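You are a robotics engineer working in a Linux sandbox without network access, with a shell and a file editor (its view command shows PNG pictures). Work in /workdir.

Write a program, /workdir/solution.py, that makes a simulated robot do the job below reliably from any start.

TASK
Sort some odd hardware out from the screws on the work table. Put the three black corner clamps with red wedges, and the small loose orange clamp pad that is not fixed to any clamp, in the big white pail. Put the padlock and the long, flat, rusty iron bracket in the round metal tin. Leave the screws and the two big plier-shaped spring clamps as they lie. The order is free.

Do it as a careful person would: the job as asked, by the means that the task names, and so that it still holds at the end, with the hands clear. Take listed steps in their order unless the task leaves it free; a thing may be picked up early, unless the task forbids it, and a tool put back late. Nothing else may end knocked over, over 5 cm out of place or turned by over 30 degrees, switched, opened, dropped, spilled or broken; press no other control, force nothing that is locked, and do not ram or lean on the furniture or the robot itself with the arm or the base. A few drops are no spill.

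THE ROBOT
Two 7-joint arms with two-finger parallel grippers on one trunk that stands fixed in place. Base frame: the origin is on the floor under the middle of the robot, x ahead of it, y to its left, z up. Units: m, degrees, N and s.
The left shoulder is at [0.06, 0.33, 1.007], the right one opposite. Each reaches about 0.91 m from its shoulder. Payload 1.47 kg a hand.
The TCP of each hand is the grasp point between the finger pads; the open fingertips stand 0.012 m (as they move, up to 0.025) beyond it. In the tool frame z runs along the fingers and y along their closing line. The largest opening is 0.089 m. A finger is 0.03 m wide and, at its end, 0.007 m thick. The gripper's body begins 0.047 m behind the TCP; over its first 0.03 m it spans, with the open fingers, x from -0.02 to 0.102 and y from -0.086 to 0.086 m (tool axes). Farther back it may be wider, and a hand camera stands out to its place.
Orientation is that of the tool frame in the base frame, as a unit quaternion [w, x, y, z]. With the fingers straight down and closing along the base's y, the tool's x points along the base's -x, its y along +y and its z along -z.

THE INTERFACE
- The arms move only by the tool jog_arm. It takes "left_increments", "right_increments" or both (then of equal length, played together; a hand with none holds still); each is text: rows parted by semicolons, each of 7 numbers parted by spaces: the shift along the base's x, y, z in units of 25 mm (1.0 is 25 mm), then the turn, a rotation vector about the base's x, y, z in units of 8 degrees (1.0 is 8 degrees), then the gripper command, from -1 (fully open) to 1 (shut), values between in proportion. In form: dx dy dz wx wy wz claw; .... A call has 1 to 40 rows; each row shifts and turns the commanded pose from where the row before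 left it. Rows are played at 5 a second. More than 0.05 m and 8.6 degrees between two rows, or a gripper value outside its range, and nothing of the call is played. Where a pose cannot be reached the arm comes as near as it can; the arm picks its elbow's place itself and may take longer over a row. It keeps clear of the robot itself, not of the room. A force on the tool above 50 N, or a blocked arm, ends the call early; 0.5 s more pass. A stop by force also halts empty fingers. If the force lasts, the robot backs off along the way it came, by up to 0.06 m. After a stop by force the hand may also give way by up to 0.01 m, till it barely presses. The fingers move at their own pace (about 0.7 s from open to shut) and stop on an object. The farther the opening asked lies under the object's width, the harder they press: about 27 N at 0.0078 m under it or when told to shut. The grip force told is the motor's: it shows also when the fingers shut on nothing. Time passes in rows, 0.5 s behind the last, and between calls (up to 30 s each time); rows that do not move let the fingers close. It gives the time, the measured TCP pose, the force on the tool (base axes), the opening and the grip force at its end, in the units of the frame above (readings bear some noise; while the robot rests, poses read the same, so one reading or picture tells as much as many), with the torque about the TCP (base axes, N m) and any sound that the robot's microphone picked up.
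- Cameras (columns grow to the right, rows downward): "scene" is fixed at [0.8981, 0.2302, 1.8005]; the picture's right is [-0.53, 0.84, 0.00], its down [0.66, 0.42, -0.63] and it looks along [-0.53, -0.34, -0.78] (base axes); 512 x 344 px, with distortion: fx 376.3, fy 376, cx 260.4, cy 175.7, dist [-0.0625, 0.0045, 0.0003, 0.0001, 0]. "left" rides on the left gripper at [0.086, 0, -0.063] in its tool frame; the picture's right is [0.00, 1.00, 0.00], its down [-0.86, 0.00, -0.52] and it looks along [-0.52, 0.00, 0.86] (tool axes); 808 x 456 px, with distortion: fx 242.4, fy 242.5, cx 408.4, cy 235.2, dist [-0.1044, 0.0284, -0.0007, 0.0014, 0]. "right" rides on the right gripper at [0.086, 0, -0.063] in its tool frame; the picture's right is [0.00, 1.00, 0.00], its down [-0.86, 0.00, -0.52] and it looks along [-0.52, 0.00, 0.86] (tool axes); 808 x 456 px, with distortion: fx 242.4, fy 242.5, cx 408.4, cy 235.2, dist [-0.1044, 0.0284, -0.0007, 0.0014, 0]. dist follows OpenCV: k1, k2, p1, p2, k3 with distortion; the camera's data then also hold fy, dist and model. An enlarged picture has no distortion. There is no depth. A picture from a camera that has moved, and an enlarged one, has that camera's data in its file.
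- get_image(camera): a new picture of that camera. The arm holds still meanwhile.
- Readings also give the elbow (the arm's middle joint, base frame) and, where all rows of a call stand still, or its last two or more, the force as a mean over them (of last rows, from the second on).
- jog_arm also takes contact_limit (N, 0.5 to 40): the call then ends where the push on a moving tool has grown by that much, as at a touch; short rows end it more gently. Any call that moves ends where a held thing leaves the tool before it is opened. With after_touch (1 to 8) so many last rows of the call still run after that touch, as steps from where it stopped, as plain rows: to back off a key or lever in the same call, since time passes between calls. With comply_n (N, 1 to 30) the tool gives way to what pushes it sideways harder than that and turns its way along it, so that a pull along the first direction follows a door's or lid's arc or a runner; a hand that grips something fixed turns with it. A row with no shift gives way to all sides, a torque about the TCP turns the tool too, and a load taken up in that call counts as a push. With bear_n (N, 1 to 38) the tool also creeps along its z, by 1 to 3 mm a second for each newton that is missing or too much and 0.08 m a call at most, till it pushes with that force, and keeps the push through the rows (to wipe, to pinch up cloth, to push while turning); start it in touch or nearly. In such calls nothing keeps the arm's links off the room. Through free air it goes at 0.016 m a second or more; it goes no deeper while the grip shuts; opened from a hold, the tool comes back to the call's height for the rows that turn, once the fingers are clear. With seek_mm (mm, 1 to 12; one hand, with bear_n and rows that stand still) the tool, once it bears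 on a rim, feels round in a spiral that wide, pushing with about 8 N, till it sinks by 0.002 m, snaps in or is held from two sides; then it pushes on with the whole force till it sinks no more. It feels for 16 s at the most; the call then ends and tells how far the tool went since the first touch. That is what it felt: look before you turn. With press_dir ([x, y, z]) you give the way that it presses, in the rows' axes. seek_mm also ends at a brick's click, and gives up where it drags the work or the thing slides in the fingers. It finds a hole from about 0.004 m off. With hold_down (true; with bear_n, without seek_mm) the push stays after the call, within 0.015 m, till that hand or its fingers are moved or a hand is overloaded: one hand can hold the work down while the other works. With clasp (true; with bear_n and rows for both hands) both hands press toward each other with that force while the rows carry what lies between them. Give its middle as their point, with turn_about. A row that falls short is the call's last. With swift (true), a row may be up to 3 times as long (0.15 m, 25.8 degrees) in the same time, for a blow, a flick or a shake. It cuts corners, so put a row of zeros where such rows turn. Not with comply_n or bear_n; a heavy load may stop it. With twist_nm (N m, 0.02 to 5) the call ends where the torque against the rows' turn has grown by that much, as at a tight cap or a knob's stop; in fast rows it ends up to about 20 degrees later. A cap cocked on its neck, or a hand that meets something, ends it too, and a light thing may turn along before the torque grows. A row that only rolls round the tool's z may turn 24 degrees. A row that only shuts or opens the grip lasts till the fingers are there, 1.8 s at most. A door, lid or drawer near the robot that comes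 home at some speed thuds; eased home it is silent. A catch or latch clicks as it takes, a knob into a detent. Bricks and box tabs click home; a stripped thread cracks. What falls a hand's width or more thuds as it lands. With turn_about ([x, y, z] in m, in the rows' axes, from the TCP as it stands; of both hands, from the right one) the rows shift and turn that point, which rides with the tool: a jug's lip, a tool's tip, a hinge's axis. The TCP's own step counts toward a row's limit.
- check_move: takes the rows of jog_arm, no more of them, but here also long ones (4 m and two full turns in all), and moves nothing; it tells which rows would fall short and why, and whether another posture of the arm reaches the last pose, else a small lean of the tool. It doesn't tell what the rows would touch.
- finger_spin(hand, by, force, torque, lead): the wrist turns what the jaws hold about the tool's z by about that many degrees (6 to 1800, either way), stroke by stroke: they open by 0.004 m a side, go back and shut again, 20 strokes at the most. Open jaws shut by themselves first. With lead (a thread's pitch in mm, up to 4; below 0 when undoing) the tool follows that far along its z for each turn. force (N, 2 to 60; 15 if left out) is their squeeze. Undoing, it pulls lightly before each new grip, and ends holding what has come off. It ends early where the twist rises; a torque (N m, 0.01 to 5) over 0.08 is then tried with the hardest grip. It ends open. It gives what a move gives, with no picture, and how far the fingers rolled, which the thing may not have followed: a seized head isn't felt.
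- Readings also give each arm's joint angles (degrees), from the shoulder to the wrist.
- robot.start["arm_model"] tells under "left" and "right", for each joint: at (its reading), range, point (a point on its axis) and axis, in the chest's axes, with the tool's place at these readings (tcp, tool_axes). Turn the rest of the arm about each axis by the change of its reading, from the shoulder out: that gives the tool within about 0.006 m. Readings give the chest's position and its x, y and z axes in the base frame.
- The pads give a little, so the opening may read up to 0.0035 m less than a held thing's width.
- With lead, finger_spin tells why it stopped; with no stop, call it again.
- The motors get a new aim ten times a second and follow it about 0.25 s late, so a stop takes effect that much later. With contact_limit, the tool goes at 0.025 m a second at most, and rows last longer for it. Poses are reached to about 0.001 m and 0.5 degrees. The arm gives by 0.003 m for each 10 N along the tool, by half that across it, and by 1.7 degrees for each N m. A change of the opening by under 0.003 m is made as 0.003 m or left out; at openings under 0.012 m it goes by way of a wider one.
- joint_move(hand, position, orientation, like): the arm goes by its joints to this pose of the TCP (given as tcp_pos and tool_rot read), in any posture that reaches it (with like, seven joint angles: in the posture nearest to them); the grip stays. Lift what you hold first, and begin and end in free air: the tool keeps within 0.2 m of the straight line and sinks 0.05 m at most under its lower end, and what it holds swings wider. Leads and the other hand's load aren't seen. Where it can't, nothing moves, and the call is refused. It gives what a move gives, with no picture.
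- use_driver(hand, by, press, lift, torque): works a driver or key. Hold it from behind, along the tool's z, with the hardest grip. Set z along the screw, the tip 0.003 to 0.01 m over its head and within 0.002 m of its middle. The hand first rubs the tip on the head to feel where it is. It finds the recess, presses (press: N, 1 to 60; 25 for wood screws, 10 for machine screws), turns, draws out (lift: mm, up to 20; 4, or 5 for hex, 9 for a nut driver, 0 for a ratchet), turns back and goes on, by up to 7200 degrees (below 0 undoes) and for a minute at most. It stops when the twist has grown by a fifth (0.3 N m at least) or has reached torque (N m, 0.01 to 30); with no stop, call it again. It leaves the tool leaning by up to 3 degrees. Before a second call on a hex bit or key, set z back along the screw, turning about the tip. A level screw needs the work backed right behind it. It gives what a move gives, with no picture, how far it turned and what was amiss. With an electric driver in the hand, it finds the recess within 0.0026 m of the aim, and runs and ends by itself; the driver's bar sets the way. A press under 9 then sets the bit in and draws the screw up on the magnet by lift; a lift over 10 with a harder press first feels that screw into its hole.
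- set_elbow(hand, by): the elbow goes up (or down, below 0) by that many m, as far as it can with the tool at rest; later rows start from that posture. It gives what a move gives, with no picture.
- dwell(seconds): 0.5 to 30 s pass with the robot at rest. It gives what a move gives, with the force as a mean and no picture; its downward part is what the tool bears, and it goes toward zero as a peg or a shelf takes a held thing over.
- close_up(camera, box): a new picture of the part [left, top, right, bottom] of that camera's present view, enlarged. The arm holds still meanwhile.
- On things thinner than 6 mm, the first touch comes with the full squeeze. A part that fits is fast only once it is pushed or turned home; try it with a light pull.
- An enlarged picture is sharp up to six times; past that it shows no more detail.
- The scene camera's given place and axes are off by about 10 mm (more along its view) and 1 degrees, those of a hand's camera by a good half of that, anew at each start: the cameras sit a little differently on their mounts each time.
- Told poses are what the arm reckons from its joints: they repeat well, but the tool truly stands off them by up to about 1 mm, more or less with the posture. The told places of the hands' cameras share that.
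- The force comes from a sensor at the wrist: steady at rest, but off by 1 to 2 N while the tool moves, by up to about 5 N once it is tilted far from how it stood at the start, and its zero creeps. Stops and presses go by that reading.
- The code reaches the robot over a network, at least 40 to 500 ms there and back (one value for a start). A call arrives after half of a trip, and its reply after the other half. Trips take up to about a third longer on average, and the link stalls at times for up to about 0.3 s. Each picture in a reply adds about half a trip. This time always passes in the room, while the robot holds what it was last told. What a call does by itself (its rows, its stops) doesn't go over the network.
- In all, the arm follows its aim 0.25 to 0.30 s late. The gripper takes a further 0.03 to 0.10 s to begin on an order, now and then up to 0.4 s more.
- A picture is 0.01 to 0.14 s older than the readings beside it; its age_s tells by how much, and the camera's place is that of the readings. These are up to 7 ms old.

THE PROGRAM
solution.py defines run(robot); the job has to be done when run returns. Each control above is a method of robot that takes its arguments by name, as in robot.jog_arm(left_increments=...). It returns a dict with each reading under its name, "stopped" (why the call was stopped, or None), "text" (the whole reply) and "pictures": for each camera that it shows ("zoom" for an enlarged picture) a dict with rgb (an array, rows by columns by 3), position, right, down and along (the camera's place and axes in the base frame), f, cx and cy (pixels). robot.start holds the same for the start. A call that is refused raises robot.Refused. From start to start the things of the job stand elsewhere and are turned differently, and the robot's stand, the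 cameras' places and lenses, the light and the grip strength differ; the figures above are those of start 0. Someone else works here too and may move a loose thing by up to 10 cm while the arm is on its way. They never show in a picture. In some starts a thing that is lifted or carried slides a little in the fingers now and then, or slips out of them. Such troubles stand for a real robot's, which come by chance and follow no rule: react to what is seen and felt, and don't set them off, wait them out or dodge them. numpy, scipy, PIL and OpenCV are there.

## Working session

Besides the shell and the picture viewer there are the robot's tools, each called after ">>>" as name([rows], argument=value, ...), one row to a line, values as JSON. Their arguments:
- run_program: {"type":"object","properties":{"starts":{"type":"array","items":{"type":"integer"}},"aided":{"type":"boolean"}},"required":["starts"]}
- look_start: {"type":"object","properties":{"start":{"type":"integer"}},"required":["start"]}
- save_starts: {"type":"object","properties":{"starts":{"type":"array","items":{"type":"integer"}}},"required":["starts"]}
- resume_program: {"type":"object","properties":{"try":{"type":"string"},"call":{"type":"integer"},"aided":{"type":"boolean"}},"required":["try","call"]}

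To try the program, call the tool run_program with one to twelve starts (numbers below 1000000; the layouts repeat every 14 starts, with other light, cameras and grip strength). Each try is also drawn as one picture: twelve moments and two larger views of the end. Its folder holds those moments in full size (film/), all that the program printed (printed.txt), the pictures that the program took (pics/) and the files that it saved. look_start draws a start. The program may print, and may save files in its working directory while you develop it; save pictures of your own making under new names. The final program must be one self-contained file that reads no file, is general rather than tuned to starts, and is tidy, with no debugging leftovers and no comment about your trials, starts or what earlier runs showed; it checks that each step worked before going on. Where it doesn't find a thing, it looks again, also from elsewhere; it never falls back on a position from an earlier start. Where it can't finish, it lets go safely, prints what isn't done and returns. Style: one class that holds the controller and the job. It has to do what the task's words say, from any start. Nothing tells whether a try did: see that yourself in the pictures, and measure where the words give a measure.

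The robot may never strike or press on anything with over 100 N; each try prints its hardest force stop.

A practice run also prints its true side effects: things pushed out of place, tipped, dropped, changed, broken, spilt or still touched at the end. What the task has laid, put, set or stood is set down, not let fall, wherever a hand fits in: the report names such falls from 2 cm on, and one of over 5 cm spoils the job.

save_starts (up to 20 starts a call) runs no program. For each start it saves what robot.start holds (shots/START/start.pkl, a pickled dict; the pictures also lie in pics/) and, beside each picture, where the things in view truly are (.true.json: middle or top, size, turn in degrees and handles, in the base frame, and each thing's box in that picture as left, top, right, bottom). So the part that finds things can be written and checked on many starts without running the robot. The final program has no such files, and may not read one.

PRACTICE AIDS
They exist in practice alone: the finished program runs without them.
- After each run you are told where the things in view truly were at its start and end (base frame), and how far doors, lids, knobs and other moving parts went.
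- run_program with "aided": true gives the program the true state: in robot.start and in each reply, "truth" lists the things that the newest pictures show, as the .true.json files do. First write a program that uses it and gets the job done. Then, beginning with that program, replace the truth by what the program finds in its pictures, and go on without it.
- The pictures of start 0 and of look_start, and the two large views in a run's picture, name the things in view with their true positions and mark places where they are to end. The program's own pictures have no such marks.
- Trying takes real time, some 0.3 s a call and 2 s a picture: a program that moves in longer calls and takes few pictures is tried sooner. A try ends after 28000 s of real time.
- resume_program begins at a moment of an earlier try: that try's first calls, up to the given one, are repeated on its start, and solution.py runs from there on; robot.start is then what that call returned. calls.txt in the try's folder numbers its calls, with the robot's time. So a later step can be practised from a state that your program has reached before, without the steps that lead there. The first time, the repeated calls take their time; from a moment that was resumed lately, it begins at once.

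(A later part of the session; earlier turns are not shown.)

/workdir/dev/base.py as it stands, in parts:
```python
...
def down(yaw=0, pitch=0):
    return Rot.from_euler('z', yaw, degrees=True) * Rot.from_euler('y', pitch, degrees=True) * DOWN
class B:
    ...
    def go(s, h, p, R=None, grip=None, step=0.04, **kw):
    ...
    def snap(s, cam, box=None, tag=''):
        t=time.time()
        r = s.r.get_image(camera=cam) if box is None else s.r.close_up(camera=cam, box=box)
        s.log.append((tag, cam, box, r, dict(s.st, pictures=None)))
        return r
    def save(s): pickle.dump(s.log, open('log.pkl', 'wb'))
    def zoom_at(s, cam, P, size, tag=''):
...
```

View /workdir/pics/a.png

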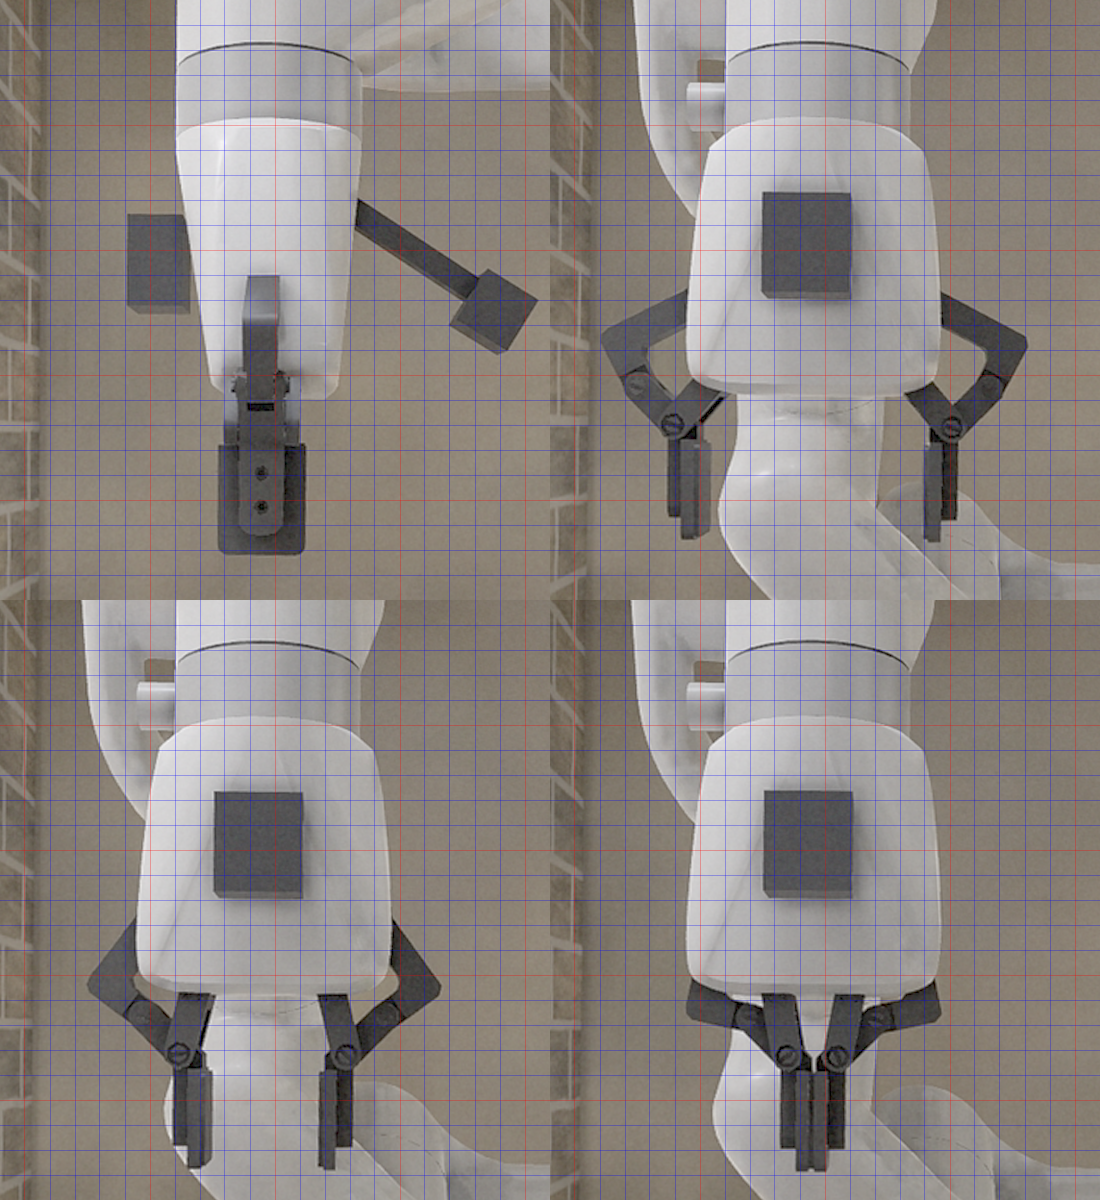

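```bash
cd /workdir; cat dev/base.py > solution.py; cat >> solution.py <<'EOF'
def run(robot):
    b = B(robot)
    b.go('left', [0.30, 0.40, 1.28], down(0))
    print(robot.check_move(right_increments='16 8 -6 0 0 0 -1')['text'])
    print({k: v for k, v in robot.check_move(right_increments='4 0 0 0 0 0 -1; 16 8 -6 0 0 0 -1').items() if k not in ('truth',)})
    print(robot.check_move(right_increments='4 0 -3 0 0 0 -1')['text'])
    print(robot.check_move(right_increments='4 0 -3 0 0 10 -1')['text'])
    def cam_go(c, yaw, pitch=0):
        R = down(yaw, pitch)
        b.go('right', np.array(c) - R.apply([0.086, 0, -0.063]), R)
    for c, yaw, pitch in [([0.42,-0.22,1.25],-20,0),([0.45,-0.05,1.22],-45,10),([0.52,-0.05,1.20],-90,10),([0.62,-0.12,1.20],-135,5),([0.66,-0.22,1.22],-180,0),([0.58,-0.36,1.22],-250,15),([0.45,-0.36,1.22],-300,15)]:
        cam_go(c, yaw, pitch)
        b.snap('right', tag='survey')
        b.snap('right', [208, 0, 608, 225], tag='survey')
    for c, yaw in [([0.60,-0.22,1.12],-270),([0.68,-0.15,1.12],-180),([0.62,-0.06,1.10],-100),([0.55,-0.15,1.04],-30)]:
        cam_go(c, yaw)
        b.zoom_at('right', [0.65,-0.15,0.82], 0.17, 'clamps')
        b.zoom_at('right', [0.694,-0.325,0.81], 0.10, 'lock')
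        b.zoom_at('right', [0.513,-0.029,0.81], 0.13, 'bracket')
        b.zoom_at('right', [0.45,-0.335,0.81], 0.05, 'pad')
    b.save()
EOF
```

```text
(no output)
```

>>> run_program(starts=[0], aided=true)

```text
start 0: the program crashed; ended at 26 s after 31 calls; force stops 0; side effects: none; picture: runs/004_start0/film.png
truly, at the start (base frame, m): padlock middle [0.694, -0.325, 0.809], turned -35.0 degrees; sorting tin middle [0.467, -0.17, 0.829], turned -90.0 degrees; corner clamp middle [0.627, -0.195, 0.817], turned 178.0 degrees; white pail middle [0.482, 0.14, 0.9], turned -90.0 degrees; corner clamp middle [0.644, -0.138, 0.817], turned 108.0 degrees; corner clamp middle [0.694, -0.109, 0.817], turned -60.0 degrees; orange clamp pad middle [0.45, -0.335, 0.807], turned -92.0 degrees; rusty iron bracket middle [0.513, -0.029, 0.806], turned -168.0 degrees
truly, at the end (base frame, m): padlock middle [0.694, -0.325, 0.809], turned -35.0 degrees; sorting tin middle [0.467, -0.17, 0.829], turned -90.0 degrees; corner clamp middle [0.627, -0.195, 0.817], turned 178.0 degrees; white pail middle [0.482, 0.14, 0.9], turned -90.0 degrees; corner clamp middle [0.644, -0.138, 0.817], turned 108.0 degrees; corner clamp middle [0.694, -0.109, 0.817], turned -60.0 degrees; orange clamp pad middle [0.45, -0.335, 0.807], turned -92.0 degrees; rusty iron bracket middle [0.513, -0.029, 0.806], turned -168.0 degrees; red clamp wedge middle [0.64, -0.128, 0.82], slid to -0.0 (shut 0.0, open 0.02); red clamp wedge middle [0.616, -0.195, 0.82], slid to -0.0 (shut 0.0, open 0.02); glass bottle middle [0.778, -0.2, 0.927], turned -90.0 degrees; clamp handle middle [0.585, -0.102, 0.81], turned to -0.0 degrees (shut 0.0, open 46.0); spring clamp middle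 [0.544, -0.11, 0.81], turned 102.0 degrees; red clamp wedge middle [0.699, -0.118, 0.82], slid to -0.0 (shut 0.0, open 0.02); shelf peg middle [0.663, -0.064, 0.805], turned -150.0 degrees; spring clamp middle [0.57, -0.239, 0.811], turned -41.0 degrees
truly, parts that move: tuck tab turns from 5 (shut) to 100 (open) degrees: 72 at the start, 72 to 72 on the way, 72 at the end; tuck tab turns from 5 (shut) to 100 (open) degrees: 68 at the start, 68 to 68 on the way, 68 at the end; tuck tab turns from 5 (shut) to 100 (open) degrees: 30 at the start, 30 to 30 on the way, 30 at the end; paint-stained carton lid turns from 0 (shut) to 200 (open) degrees: 150 at the start, 150 to 150 on the way, 150 at the end; wide carton lid turns from 0 (shut) to 200 (open) degrees: 163 at the start, 163 to 163 on the way, 163 at the end; side flap turns from 0 (shut) to 200 (open) degrees: 72 at the start, 72 to 72 on the way, 72 at the end; side flap turns from 0 (shut) to 200 (open) degrees: 138 at the start, 138 to 138 on the way, 138 at the end; clamp handle turns from 0 (shut) to 46 (open) degrees: -0 at the start, -0 to -0 on the way, -0 at the end
the last pose from here)', 'right hand would fall short': 'row 2 (row 2: the arm is stretched; short by 0.258 m and 0.0 degrees; no clear posture reaches the last pose from here)', 'pictures': {}}
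every row is in reach
every row is in reach
right [ 0.5008 -0.2494  1.187 ] -> [ 0.5008 -0.2491  1.1863] ang 0.26 None [0.4, 0.9, -0.5] 0.0887 [46.6, -1.4, -35.4, 81.7, -1.0, 99.4, -148.9]
right [ 0.5022 -0.1022  1.143 ] -> [ 0.5018 -0.103   1.1447] ang 0.39 None [-0.4, -1.4, 0.7] 0.0887 [48.1, 11.1, -30.5, 75.3, 14.6, 99.6, -115.0]
right [ 0.52   -0.1238  1.123 ] -> [ 0.5201 -0.1234  1.1228] ang 0.7 None [-0.3, -0.4, 0.3] 0.0887 [50.1, 3.1, -31.5, 89.6, 11.0, 84.3, -72.6]
right [ 0.5633 -0.1767  1.1297] -> [ 0.5631 -0.1769  1.13  ] ang 0.5 None [0.0, 0.6, 0.2] 0.0887 [53.0, 9.7, -42.5, 82.1, 9.6, 86.7, -33.8]
right [ 0.574 -0.22   1.157] -> [ 0.5742 -0.2193  1.1565] ang 0.47 None [-0.1, 0.5, -0.3] 0.0887 [47.2, 18.5, -47.1, 67.5, 13.1, 99.4, 3.7]
right [ 0.5572 -0.2973  1.1369] -> [ 0.557  -0.2978  1.1373] ang 0.52 None [0.4, 0.7, -0.5] 0.0887 [61.1, 3.3, -52.3, 88.6, -12.1, 86.1, 79.7]
right [ 0.4834 -0.3022  1.1369] -> [ 0.4835 -0.3026  1.1362] ang 0.38 None [0.6, -0.7, -0.5] 0.0887 [61.3, -1.1, -50.0, 89.1, -12.1, 101.7, 129.8]
right [ 0.6   -0.134  1.057] -> [ 0.5997 -0.1343  1.0564] ang 0.4 None [0.2, -0.2, -0.3] 0.0887 [50.0, 24.5, -40.8, 75.9, 15.5, 85.4, 100.4]
Traceback (most recent call last):
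  File "solution.py", line 60, in run
    b.zoom_at('right', [0.45,-0.335,0.81], 0.05, 'pad')
    ~~~~~~~~~^^^^^^^^^^^^^^^^^^^^^^^^^^^^^^^^^^^^^^^^^^
  File "solution.py", line 40, in zoom_at
    return s.snap(cam, [int(max(0, u - h)), int(max(0, v - h)), int(min(W, u + h)), int(min(H, v + h))], tag)
           ~~~~~~^^^^^^^^^^^^^^^^^^^^^^^^^^^^^^^^^^^^^^^^^^^^^^^^^^^^^^^^^^^^^^^^^^^^^^^^^^^^^^^^^^^^^^^^^^^^
  File "solution.py", line 25, in snap
    r = s.r.get_image(camera=cam) if box is None else s.r.close_up(camera=cam, box=box)
                                                      ~~~~~~~~~~~~^^^^^^^^^^^^^^^^^^^^^
Refused: -7 is not a number from 0 to 456
```

```bash
cd /workdir; head -5 runs/004_start0/printed.txt | cut -c1-700; python3 - <<'EOF'
s=open('dev/base.py').read()
s=s.replace("        return s.snap(cam, [int(max(0, u - h))","        if not (0 < u < W and 0 < v < H and q[2] > 0): return\n        return s.snap(cam, [int(max(0, u - h))")
old=open('dev/base.py').read()
open('dev/base.py','w').write(s)
t=open('solution.py').read().replace(old,s)
t='\n'.join(l for l in t.split('\n') if 'check_move' not in l)
open('solution.py','w').write(t)
EOF
```

```text
left [0.3  0.4  1.28] -> [0.3004 0.3999 1.2795] ang 0.26 None [0.0, -0.2, 0.2] 0.0887 [46.8, -35.9, -27.7, 86.5, -19.1, 124.6, -167.5]
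right hand would fall short: row 1 (row 1: the arm is stretched; short by 0.117 m and 0.0 degrees; no clear posture reaches the last pose from here; it does with the tool turned by [21.0, -21.0, 0.0] degrees about the base axes)
{'stopped': None, 'text': 'right hand would fall short: row 2 (row 2: the arm is stretched; short by 0.258 m and 0.0 degrees; no clear posture reaches the last pose from here)', 'right hand would fall short': 'row 2 (row 2: the arm is stretched; short by 0.258 m and 0.0 degrees; no clear posture reaches the last pose from here)', 'pictures': {}}
every row is in reach
every row is in reach
```

>>> run_program(starts=[0], aided=true)

```text
start 0: the program ran to its end; ended at 38 s after 39 calls; force stops 0; side effects: none; picture: runs/005_start0/film.png
truly, at the start (base frame, m): padlock middle [0.694, -0.325, 0.809], turned -35.0 degrees; sorting tin middle [0.467, -0.17, 0.829], turned -90.0 degrees; corner clamp middle [0.627, -0.195, 0.817], turned 178.0 degrees; white pail middle [0.482, 0.14, 0.9], turned -90.0 degrees; corner clamp middle [0.644, -0.138, 0.817], turned 108.0 degrees; corner clamp middle [0.694, -0.109, 0.817], turned -60.0 degrees; orange clamp pad middle [0.45, -0.335, 0.807], turned -92.0 degrees; rusty iron bracket middle [0.513, -0.029, 0.806], turned -168.0 degrees
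truly, at the end (base frame, m): padlock middle [0.694, -0.325, 0.809], turned -35.0 degrees; sorting tin middle [0.467, -0.17, 0.829], turned -90.0 degrees; corner clamp middle [0.627, -0.195, 0.817], turned 178.0 degrees; white pail middle [0.482, 0.14, 0.9], turned -90.0 degrees; corner clamp middle [0.644, -0.138, 0.817], turned 108.0 degrees; corner clamp middle [0.694, -0.109, 0.817], turned -60.0 degrees; orange clamp pad middle [0.45, -0.335, 0.807], turned -92.0 degrees; rusty iron bracket middle [0.513, -0.029, 0.806], turned -168.0 degrees; red clamp wedge middle [0.616, -0.195, 0.82], slid to -0.0 (shut 0.0, open 0.02); red clamp wedge middle [0.64, -0.128, 0.82], slid to -0.0 (shut 0.0, open 0.02); glass bottle middle [0.778, -0.2, 0.927], turned -90.0 degrees; tied bag of sawdust middle [0.708, -0.217, 0.819]; spring clamp middle [0.57, -0.239, 0.811], turned -41.0 degrees; stained paper scrap middle [0.641, -0.246, 0.801], its own corners [[0.635, -0.215, 0.801], [0.611, -0.258, 0.8], [0.646, -0.278, 0.8], [0.67, -0.234, 0.8]], 100% lying open; red clamp wedge middle [0.699, -0.118, 0.82], slid to -0.0 (shut 0.0, open 0.02); clamp handle middle [0.585, -0.102, 0.81], turned to -0.0 degrees (shut 0.0, open 46.0)
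truly, parts that move: tuck tab turns from 5 (shut) to 100 (open) degrees: 72 at the start, 72 to 72 on the way, 72 at the end; tuck tab turns from 5 (shut) to 100 (open) degrees: 68 at the start, 68 to 68 on the way, 68 at the end; tuck tab turns from 5 (shut) to 100 (open) degrees: 30 at the start, 30 to 30 on the way, 30 at the end; paint-stained carton lid turns from 0 (shut) to 200 (open) degrees: 150 at the start, 150 to 150 on the way, 150 at the end; wide carton lid turns from 0 (shut) to 200 (open) degrees: 163 at the start, 163 to 163 on the way, 163 at the end; side flap turns from 0 (shut) to 200 (open) degrees: 72 at the start, 72 to 72 on the way, 72 at the end; side flap turns from 0 (shut) to 200 (open) degrees: 138 at the start, 138 to 138 on the way, 138 at the end; clamp handle turns from 0 (shut) to 46 (open) degrees: -0 at the start, -0 to -0 on the way, -0 at the end
left [0.3  0.4  1.28] -> [0.3004 0.3999 1.2795] ang 0.26 None [0.0, -0.2, 0.2] 0.0887 [46.8, -35.9, -27.7, 86.5, -19.1, 124.6, -167.5]
right [ 0.5008 -0.2494  1.187 ] -> [ 0.5013 -0.2495  1.1869] ang 0.12 None [0.0, 0.3, -0.6] 0.0887 [46.4, -1.1, -35.5, 81.3, -0.6, 99.7, -149.2]
right [ 0.5022 -0.1022  1.143 ] -> [ 0.5015 -0.1019  1.1433] ang 0.32 None [-0.6, -1.4, -0.1] 0.0887 [48.1, 11.1, -30.3, 75.4, 14.5, 99.6, -115.2]
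right [ 0.52   -0.1238  1.123 ] -> [ 0.5195 -0.1229  1.1227] ang 0.36 None [-0.2, -0.4, 0.0] 0.0887 [50.1, 3.3, -31.4, 89.3, 10.9, 84.7, -71.9]
right [ 0.5633 -0.1767  1.1297] -> [ 0.564  -0.1776  1.1306] ang 0.11 None [-0.2, 0.1, -0.1] 0.0887 [52.0, 9.5, -41.2, 82.1, 9.0, 86.5, -33.9]
right [ 0.574 -0.22   1.157] -> [ 0.5745 -0.2206  1.1563] ang 0.26 None [-0.4, 0.1, 0.0] 0.0887 [46.4, 17.8, -45.8, 68.2, 12.8, 98.7, 4.1]
right [ 0.5572 -0.2973  1.1369] -> [ 0.5572 -0.2965  1.1365] ang 0.38 None [0.1, 0.5, -0.1] 0.0887 [63.7, 4.8, -55.9, 87.7, -10.5, 86.8, 78.2]
right [ 0.4834 -0.3022  1.1369] -> [ 0.4841 -0.3019  1.1375] ang 0.17 None [0.7, 0.0, -0.8] 0.0887 [65.1, -1.4, -53.4, 89.1, -12.6, 101.6, 130.4]
right [ 0.6   -0.134  1.057] -> [ 0.5994 -0.1341  1.0572] ang 0.26 None [-0.2, 0.0, 0.4] 0.0887 [54.5, 25.9, -47.5, 76.1, 18.7, 85.8, 98.7]
right [ 0.594 -0.15   1.057] -> [ 0.595  -0.1496  1.0569] ang 0.38 None [-0.1, -0.3, -0.3] 0.0887 [45.8, 20.5, -34.8, 79.4, 11.5, 83.6, 11.2]
right [ 0.6051 -0.1447  1.037 ] -> [ 0.6049 -0.1447  1.0367] ang 0.29 None [-0.2, -0.2, 0.2] 0.0887 [35.5, 21.0, -21.5, 79.7, 7.5, 80.7, -65.7]
right [ 0.6245 -0.193   0.977 ] -> [ 0.625  -0.1936  0.9772] ang 0.23 None [-0.2, 0.1, 0.0] 0.0887 [24.9, 22.1, -14.0, 87.0, 5.4, 71.7, -139.8]
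```

```bash
cd /workdir; cat > dev/vis.py <<'EOF'
import pickle, time, numpy as np, cv2
from scipy.optimize import least_squares
from scipy.spatial.transform import Rotation as Rot
class View:
    def __init__(s, c):
        s.rgb = c['rgb']; s.pos0 = np.array(c['position'], float)
        s.axes0 = Rot.from_matrix(np.array([c['right'], c['down'], c['along']]).T).as_matrix()
        s.f, s.fy, s.cx, s.cy = c['f'], c.get('fy', c['f']), c['cx'], c['cy']
        s.dist = np.array(c.get('dist', np.zeros(5)), float)
        s.fix(np.zeros(6))
    def fix(s, m):
        s.pos = s.pos0 + s.axes0 @ m[:3]; s.axes = s.axes0 @ Rot.from_rotvec(m[3:6]).as_matrix(); return s
    def project(s, P):
        q = (np.asarray(P) - s.pos) @ s.axes
        d = np.maximum(q[..., 2], 1e-3); x, y = q[..., 0] / d, q[..., 1] / d
        if s.dist.any():
            k1, k2, p1, p2, _ = s.dist; r2 = x * x + y * y; k = 1 + k1 * r2 + k2 * r2 * r2
            x, y = x * k + 2 * p1 * x * y + p2 * (r2 + 2 * x * x), y * k + p1 * (r2 + 2 * y * y) + 2 * p2 * x * y
        return np.stack([s.cx + s.f * x, s.cy + s.fy * y], -1)
    def ortho(s, x0, y0, nx, ny, res, z, img=None):
        X, Y = np.meshgrid(x0 + res * np.arange(nx), y0 + res * np.arange(ny), indexing='ij')
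        uv = s.project(np.stack([X, Y, z + 0 * X], -1)).astype('f4')
        return cv2.remap(s.rgb if img is None else img, uv[..., 0], uv[..., 1], cv2.INTER_LINEAR)
def load(run):
    log = pickle.load(open(f'runs/{run}/log.pkl', 'rb'))
    return [(tag, box, View(list(r['pictures'].values())[0]), st, r.get('truth')) for tag, cam, box, r, st in log]
def calibrate(views, z=0.8, verbose=False):
    x0, y0, res, nx, ny = 0.35, -0.45, 0.001, 550, 750
    sift = cv2.SIFT_create(3000, contrastThreshold=0.02); feats = []
    for v in views:
        v.fix(np.zeros(6))
        g = cv2.cvtColor(v.ortho(x0, y0, nx, ny, res, z), cv2.COLOR_RGB2GRAY)
        m = np.full(v.rgb.shape[:2], 255, 'u1')
        m = cv2.erode(v.ortho(x0, y0, nx, ny, res, z, m), np.ones((9, 9)))
        k = sift.detect(g, m)
        k = list({(round(a.pt[0], 1), round(a.pt[1], 1)): a for a in k if a.size < 12}.values())
        for a in k: a.angle = 0
        k, d = sift.compute(g, k)
        P = np.array([[x0 + a.pt[1] * res, y0 + a.pt[0] * res, z] for a in k])
        ray = (P - v.pos) @ v.axes
        feats.append((P, ray / np.linalg.norm(ray, axis=1)[:, None], d))
    I, J, A, B = [], [], [], []
    bf = cv2.BFMatcher()
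    for i in range(len(views)):
        for j in range(i):
            if np.linalg.norm(views[i].pos - views[j].pos) < 0.03: continue
            for a, b in bf.knnMatch(feats[i][2], feats[j][2], 2):
                if a.distance < 0.7 * b.distance and np.linalg.norm(feats[i][0][a.queryIdx] - feats[j][0][a.trainIdx]) < 0.05:
                    I.append(i); J.append(j); A.append(feats[i][1][a.queryIdx]); B.append(feats[j][1][a.trainIdx])
    I, J, A, B = map(np.array, (I, J, A, B))
    def rays(m):
        for v in views: v.fix(m)
        pos = np.array([v.pos for v in views]); ax = np.array([v.axes for v in views])
        return pos[I], np.einsum('nij,nj->ni', ax[I], A), pos[J], np.einsum('nij,nj->ni', ax[J], B)
    def res_(m):
        p, a, q, b = rays(m); n = np.cross(a, b)
        return np.r_[((q - p) * n).sum(1) / np.linalg.norm(n, axis=1) * 1000, m[:3] / 0.006, m[3:] / 0.01]
    m = np.zeros(6)
    for fs in (5, 1, 0.4):
        m = least_squares(res_, m, loss='cauchy', f_scale=fs, x_scale=0.01).x
    r = res_(m)[:-6]; p, a, q, b = rays(m); n = np.cross(a, b)
    t = (np.cross(q - p, b) * n).sum(1) / (n * n).sum(1); X = p + a * t[:, None]
    ok = abs(r) < 0.7
    if verbose:
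        h, e = np.histogram(X[ok, 2], np.arange(0.785, 0.84, 0.001))
        print(len(r), ok.sum(), np.median(abs(r)), np.round(m[:3] * 1000, 2), np.round(np.degrees(m[3:]), 2), h, e[h.argmax()])
    return m, X[ok]
EOF
cat > dev/t1.py <<'EOF'
import sys; sys.path.insert(0,'dev')
from vis import *
L=load('005_start0')
t=time.time()
m,X=calibrate([v for tag,box,v,st,_ in L if tag=='survey' and box is None],verbose=True); print(time.time()-t)
m,X=calibrate([v for tag,box,v,st,_ in L if tag=='survey' and box is not None],verbose=True)
m,X=calibrate([v for tag,box,v,st,_ in L if tag=='survey' and box is not None][::2],verbose=True)
m,X=calibrate([v for tag,box,v,st,_ in L if box is not None],verbose=True)
np.save('dev/m0.npy',m)
ims=[v.fix(m).ortho(0.35,-0.45,500,700,0.001,0.8) for tag,box,v,st,_ in L if tag=='survey' and box is not None]
ims.append(np.median(ims,0).astype('u1')); ims.append(L[0][2].fix(m).ortho(0.35,-0.45,500,700,0.001,0.8))
W=np.vstack([np.hstack(ims[i:i+3]) for i in (0,3,6)])
cv2.imwrite('pics/a.png',cv2.resize(W,None,fx=0.8,fy=0.8,interpolation=cv2.INTER_AREA)[...,::-1])
EOF
python3 dev/t1.py
```

```text
2010 1303 0.4630481762051667 [ 7.5  -2.23 13.71] [ 0.15 -0.18  0.79] [  1   1   0   1   3   3   5  10  11  57 133 202 193 113  82  49  38  31
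  21  20  23  12  16  20  15  12  16  18   8  17  19  23  13   5   5   7
   2   1   1   4   6   7  16  18  16   4   2   1   3   2   3   0   0   2] 0.796
1.8896358013153076
1379 1147 0.2613293227255223 [ 6.52 -2.77 14.24] [ 0.19 -0.15  0.75] [  0   0   0   0   0   0   1   7  45 158 192 190  73  45  28  28  16  21
  29  13  13  24  28  28  13  14  14   8  15  22  27  30  21   4   2   2
   2   2   1   3   3   0  10   6   1   5   0   0   0   0   0   1   1   0] 0.795
364 292 0.2384264861497033 [ 6.22 -3.41 14.91] [ 0.16 -0.11  0.76] [ 0  0  0  0  0  0  0  7 44 43 67 16 10 10  4  3  8  6  3  0  5  7 11  9
  2  4  2  2  9  2  1  9  1  0  0  0  1  0  0  0  1  0  3  1  1  0  0  0
  0  0  0  0  0  0] 0.795
2814 2143 0.3534497490040107 [ 7.27 -3.32 11.51] [-0.08 -0.27  0.92] [  0   0   1   0   0   0   0   1   2   3   5  10  85 313 426 305 175  83
  52  27  26  29  21  20  22  28  26  20  19  11  15  28  39  56  75  41
  17  11   3   7   5  10   9  10  14  24  13  18   6   5   4   3   6   3] 0.799
```

View /workdir/pics/a.png

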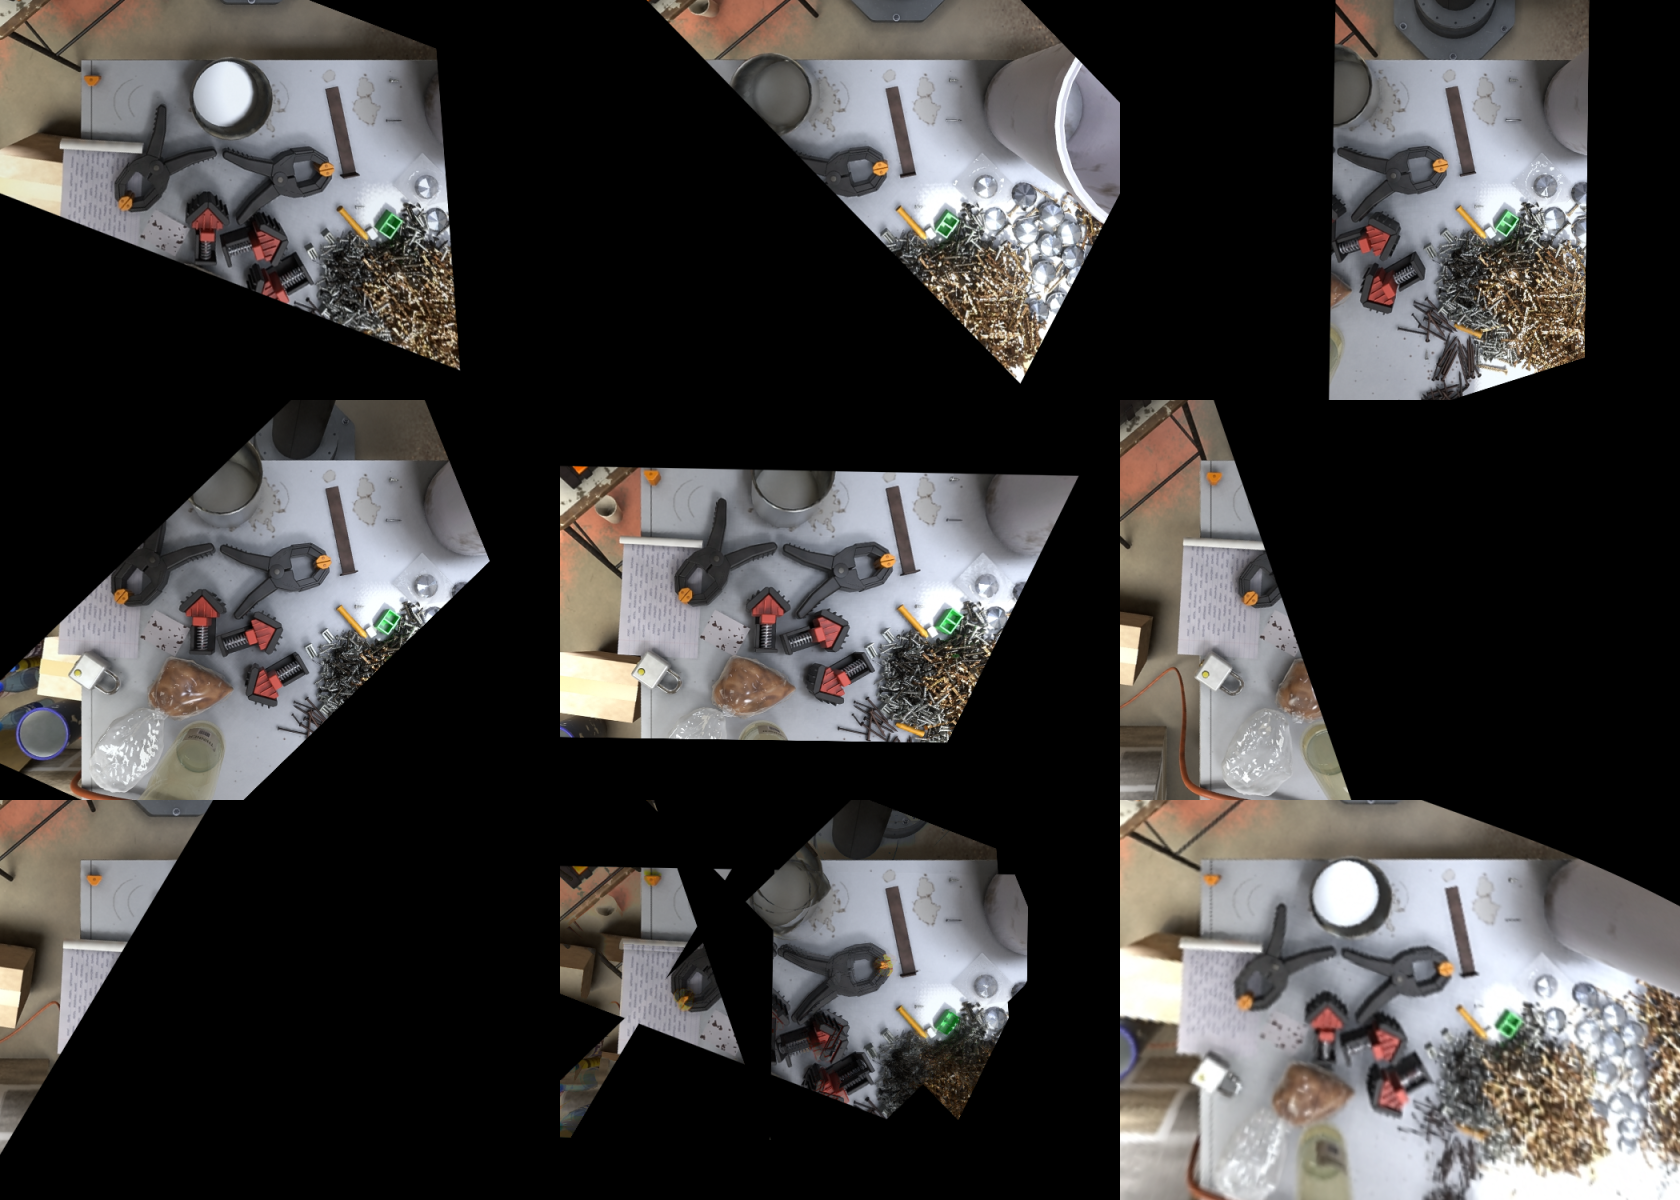

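```bash
cd /workdir; python3 - <<'EOF'
s=open('dev/vis.py').read()
s=s.replace("    def rays(m):\n","    calibrate.data = I, J, A, B\n    def rays(m):\n")
open('dev/vis.py','w').write(s)
EOF
cat > dev/t2.py <<'EOF'
import sys; sys.path.insert(0,'dev')
from vis import *
L=load('005_start0')
views=[v for tag,box,v,st,_ in L if box is not None]
m,X=calibrate(views,verbose=True)
I,J,A,B=calibrate.data
grp=np.unique(np.round([v.pos0 for v in views],2),axis=0,return_inverse=True)[1]; G=grp.max()+1; print(G)
def run(useK,useP):
    def rays(p):
        m=p[:6]
        for v in views: v.fix(m)
        e=p[9:].reshape(G,6)*useP
        pos=np.array([v.pos for v in views])+e[grp,:3]; ax=Rot.from_rotvec(e[grp,3:]).as_matrix()@np.array([v.axes for v in views])
        k=p[6:9]*useK
        def K(a):
            a=a/a[:,2:]; a=np.c_[a[:,:2]*(1+k[0])+k[1:],a[:,2]]; return a/np.linalg.norm(a,axis=1)[:,None]
        return pos[I],np.einsum('nij,nj->ni',ax[I],K(A)),pos[J],np.einsum('nij,nj->ni',ax[J],K(B))
    def f(p):
        P,a,q,b=rays(p); n=np.cross(a,b)
        r=((q-P)*n).sum(1)/np.linalg.norm(n,axis=1)*1000/0.3
        r=np.sign(r)*np.sqrt(np.log1p(r*r))
        return np.r_[r*0.5,p[:3]/0.01,p[3:6]/0.02,p[6:9]/0.02,(p[9:].reshape(G,6)/[.0005,.0005,.0005,.001,.001,.001]).ravel()]
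    p=least_squares(f,np.r_[m,np.zeros(3+6*G)],x_scale=0.01).x
    P,a,q,b=rays(p); n=np.cross(a,b); r=((q-P)*n).sum(1)/np.linalg.norm(n,axis=1)*1000
    t=(np.cross(q-P,b)*n).sum(1)/(n*n).sum(1); X=P+a*t[:,None]; ok=abs(r)<0.5
    h,e=np.histogram(X[ok,2],np.arange(0.79,0.81,0.001))
    print(useK,useP,np.median(abs(r)),np.round(p[:3]*1000,1),np.round(np.degrees(p[3:6]),2),np.round(p[6:9],4),h,e[h.argmax()])
    if useP: print(np.round(p[9:].reshape(G,6)*1000,1))
for a in (0,1):
    for b in (0,1): run(a,b)
EOF
python3 dev/t2.py
```

```text
2814 2143 0.3534497490040107 [ 7.27 -3.32 11.51] [-0.08 -0.27  0.92] [  0   0   1   0   0   0   0   1   2   3   5  10  85 313 426 305 175  83
  52  27  26  29  21  20  22  28  26  20  19  11  15  28  39  56  75  41
  17  11   3   7   5  10   9  10  14  24  13  18   6   5   4   3   6   3] 0.799
11
0 0 0.3544989666429067 [ 7.3 -3.3 11.5] [-0.08 -0.27  0.92] [0. 0. 0.] [  0   0   1   1   2   4   7  65 273 403 226 155  67  40  21  22  23  17
  16  17] 0.799
0 1 0.17988661088906568 [ 7.5 -0.   9.6] [ 0.2  -0.31  0.95] [-0.  0. -0.] [  0   0   1   0   0   1   2   2   3   6  13  83 342 546 328  92  50  33
  26  25] 0.803
[[ 0.3 -0.1  0.1 -0.5 -0.6 -0.9]
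 [-0.  -0.2  0.  -0.3 -0.   0. ]
 [ 0.3 -0.2 -0.1 -0.4 -0.5 -0.6]
 [ 0.3  0.1  0.2  0.1 -0.7 -0.1]
 [-0.4  0.5  0.1  0.4  0.3  0.8]
 [-0.  -0.2 -0.  -0.4  0.   0.3]
 [ 0.1 -0.1  0.1 -0.1  0.   0.1]
 [-0.1 -0.1  0.1  0.  -0.2 -0.2]
 [-0.2  0.  -0.   0.4  0.5  0.4]
 [-0.1  0.  -0.3  0.2  0.9 -0.3]
 [-0.1  0.3 -0.2  0.  -0.5  0.3]]
1 0 0.2986965627049923 [ 7.5 -3.   9.6] [ 0.03 -0.22  0.9 ] [-0.0063 -0.0017  0.001 ] [  0   0   0   3   2   4   8  54 281 434 252 144  73  52  22  25  22  14
  22  18] 0.799
1 1 0.17674118456451787 [ 7.5 -0.1  8.5] [ 0.16 -0.31  0.95] [-0.0029  0.0002  0.    ] [  0   0   0   1   0   0   1   1   4   3   8  17 142 499 564 144  70  40
  30  24] 0.804
[[ 0.2  0.   0.1 -0.3 -0.5 -0.6]
 [ 0.  -0.1  0.1 -0.2 -0.1 -0. ]
 [ 0.3 -0.2  0.1 -0.4 -0.5 -0.4]
 [ 0.3  0.1  0.2  0.1 -0.7 -0.1]
 [-0.3  0.4  0.1  0.3  0.3  0.9]
 [ 0.  -0.1 -0.  -0.3 -0.   0.2]
 [ 0.  -0.1  0.1 -0.3  0.   0.2]
 [-0.1 -0.1  0.1  0.1 -0.1 -0.2]
 [-0.2 -0.1 -0.1  0.3  0.5  0.5]
 [-0.   0.  -0.4  0.3  0.8 -0.5]
 [-0.2  0.3 -0.2 -0.  -0.4 -0. ]]
```

```bash
cd /workdir; cat > dev/t3.py <<'EOF'
import sys; sys.path.insert(0,'dev')
from vis import *
L=load('005_start0')
m=np.load('dev/m0.npy')
for tag,box,v,st,_ in L: v.fix(m); 
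print([(tag,np.round(v.pos,3).tolist()) for tag,box,v,st,_ in L if tag!='survey'])
def obj(v,c,yaw,z,half=0.05,res=0.00025):
    a=np.arange(-half,half,res); A,B=np.meshgrid(a,-a)
    t=np.radians(yaw); P=np.stack([c[0]+A*np.cos(t)-B*np.sin(t),c[1]+A*np.sin(t)+B*np.cos(t),z+0*A],-1)
    uv=v.project(P).astype('f4'); im=cv2.remap(v.rgb,uv[...,0],uv[...,1],cv2.INTER_CUBIC)
    im=(255*(im/255.)**0.7).astype('u1'); n=int(round(0.01/res))
    for k in range(0,len(a),n):
        col=np.array([0,0,255] if k!=len(a)//2 else [0,255,0])
        im[:,k]=im[:,k]*0.7+col*0.3; im[k]=im[k]*0.7+col*0.3
    return im
V=[v for tag,box,v,st,_ in L if tag=='clamps']
rows=[np.hstack([obj(v,(0.627,-0.195),178,z) for v in V]) for z in (0.801,0.832)]
rows.append(np.hstack([obj(v,(0.644,-0.138),108,0.830) for v in V]))
cv2.imwrite('pics/a.png',np.vstack(rows)[...,::-1])
rows=[]
V=[v for tag,box,v,st,_ in L if tag=='lock']; rows.append([obj(v,(0.694,-0.325),-35,0.817) for v in V])
V=[v for tag,box,v,st,_ in L if tag=='bracket']; rows.append([obj(v,(0.513,-0.029),-168,0.802,0.06,0.0003) for v in V])
V=[v for tag,box,v,st,_ in L if tag=='pad']; rows.append([obj(v,(0.45,-0.335),-92,0.814,0.02,0.0001) for v in V])
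rows=[np.hstack([x[:400,:400] for x in r]+[np.zeros((400,400,3),'u1')]*(4-len(r))) for r in rows]
cv2.imwrite('pics/b.png',np.vstack(rows)[...,::-1])
EOF
python3 dev/t3.py
```

```text
[('clamps', [0.592, -0.217, 1.107]), ('bracket', [0.592, -0.218, 1.108]), ('clamps', [0.679, -0.157, 1.108]), ('lock', [0.679, -0.157, 1.108]), ('bracket', [0.679, -0.157, 1.108]), ('pad', [0.679, -0.157, 1.108]), ('clamps', [0.627, -0.064, 1.088]), ('lock', [0.627, -0.064, 1.088]), ('bracket', [0.627, -0.064, 1.088]), ('pad', [0.627, -0.064, 1.088]), ('clamps', [0.557, -0.146, 1.028]), ('lock', [0.557, -0.146, 1.028]), ('pad', [0.557, -0.146, 1.028])]
```

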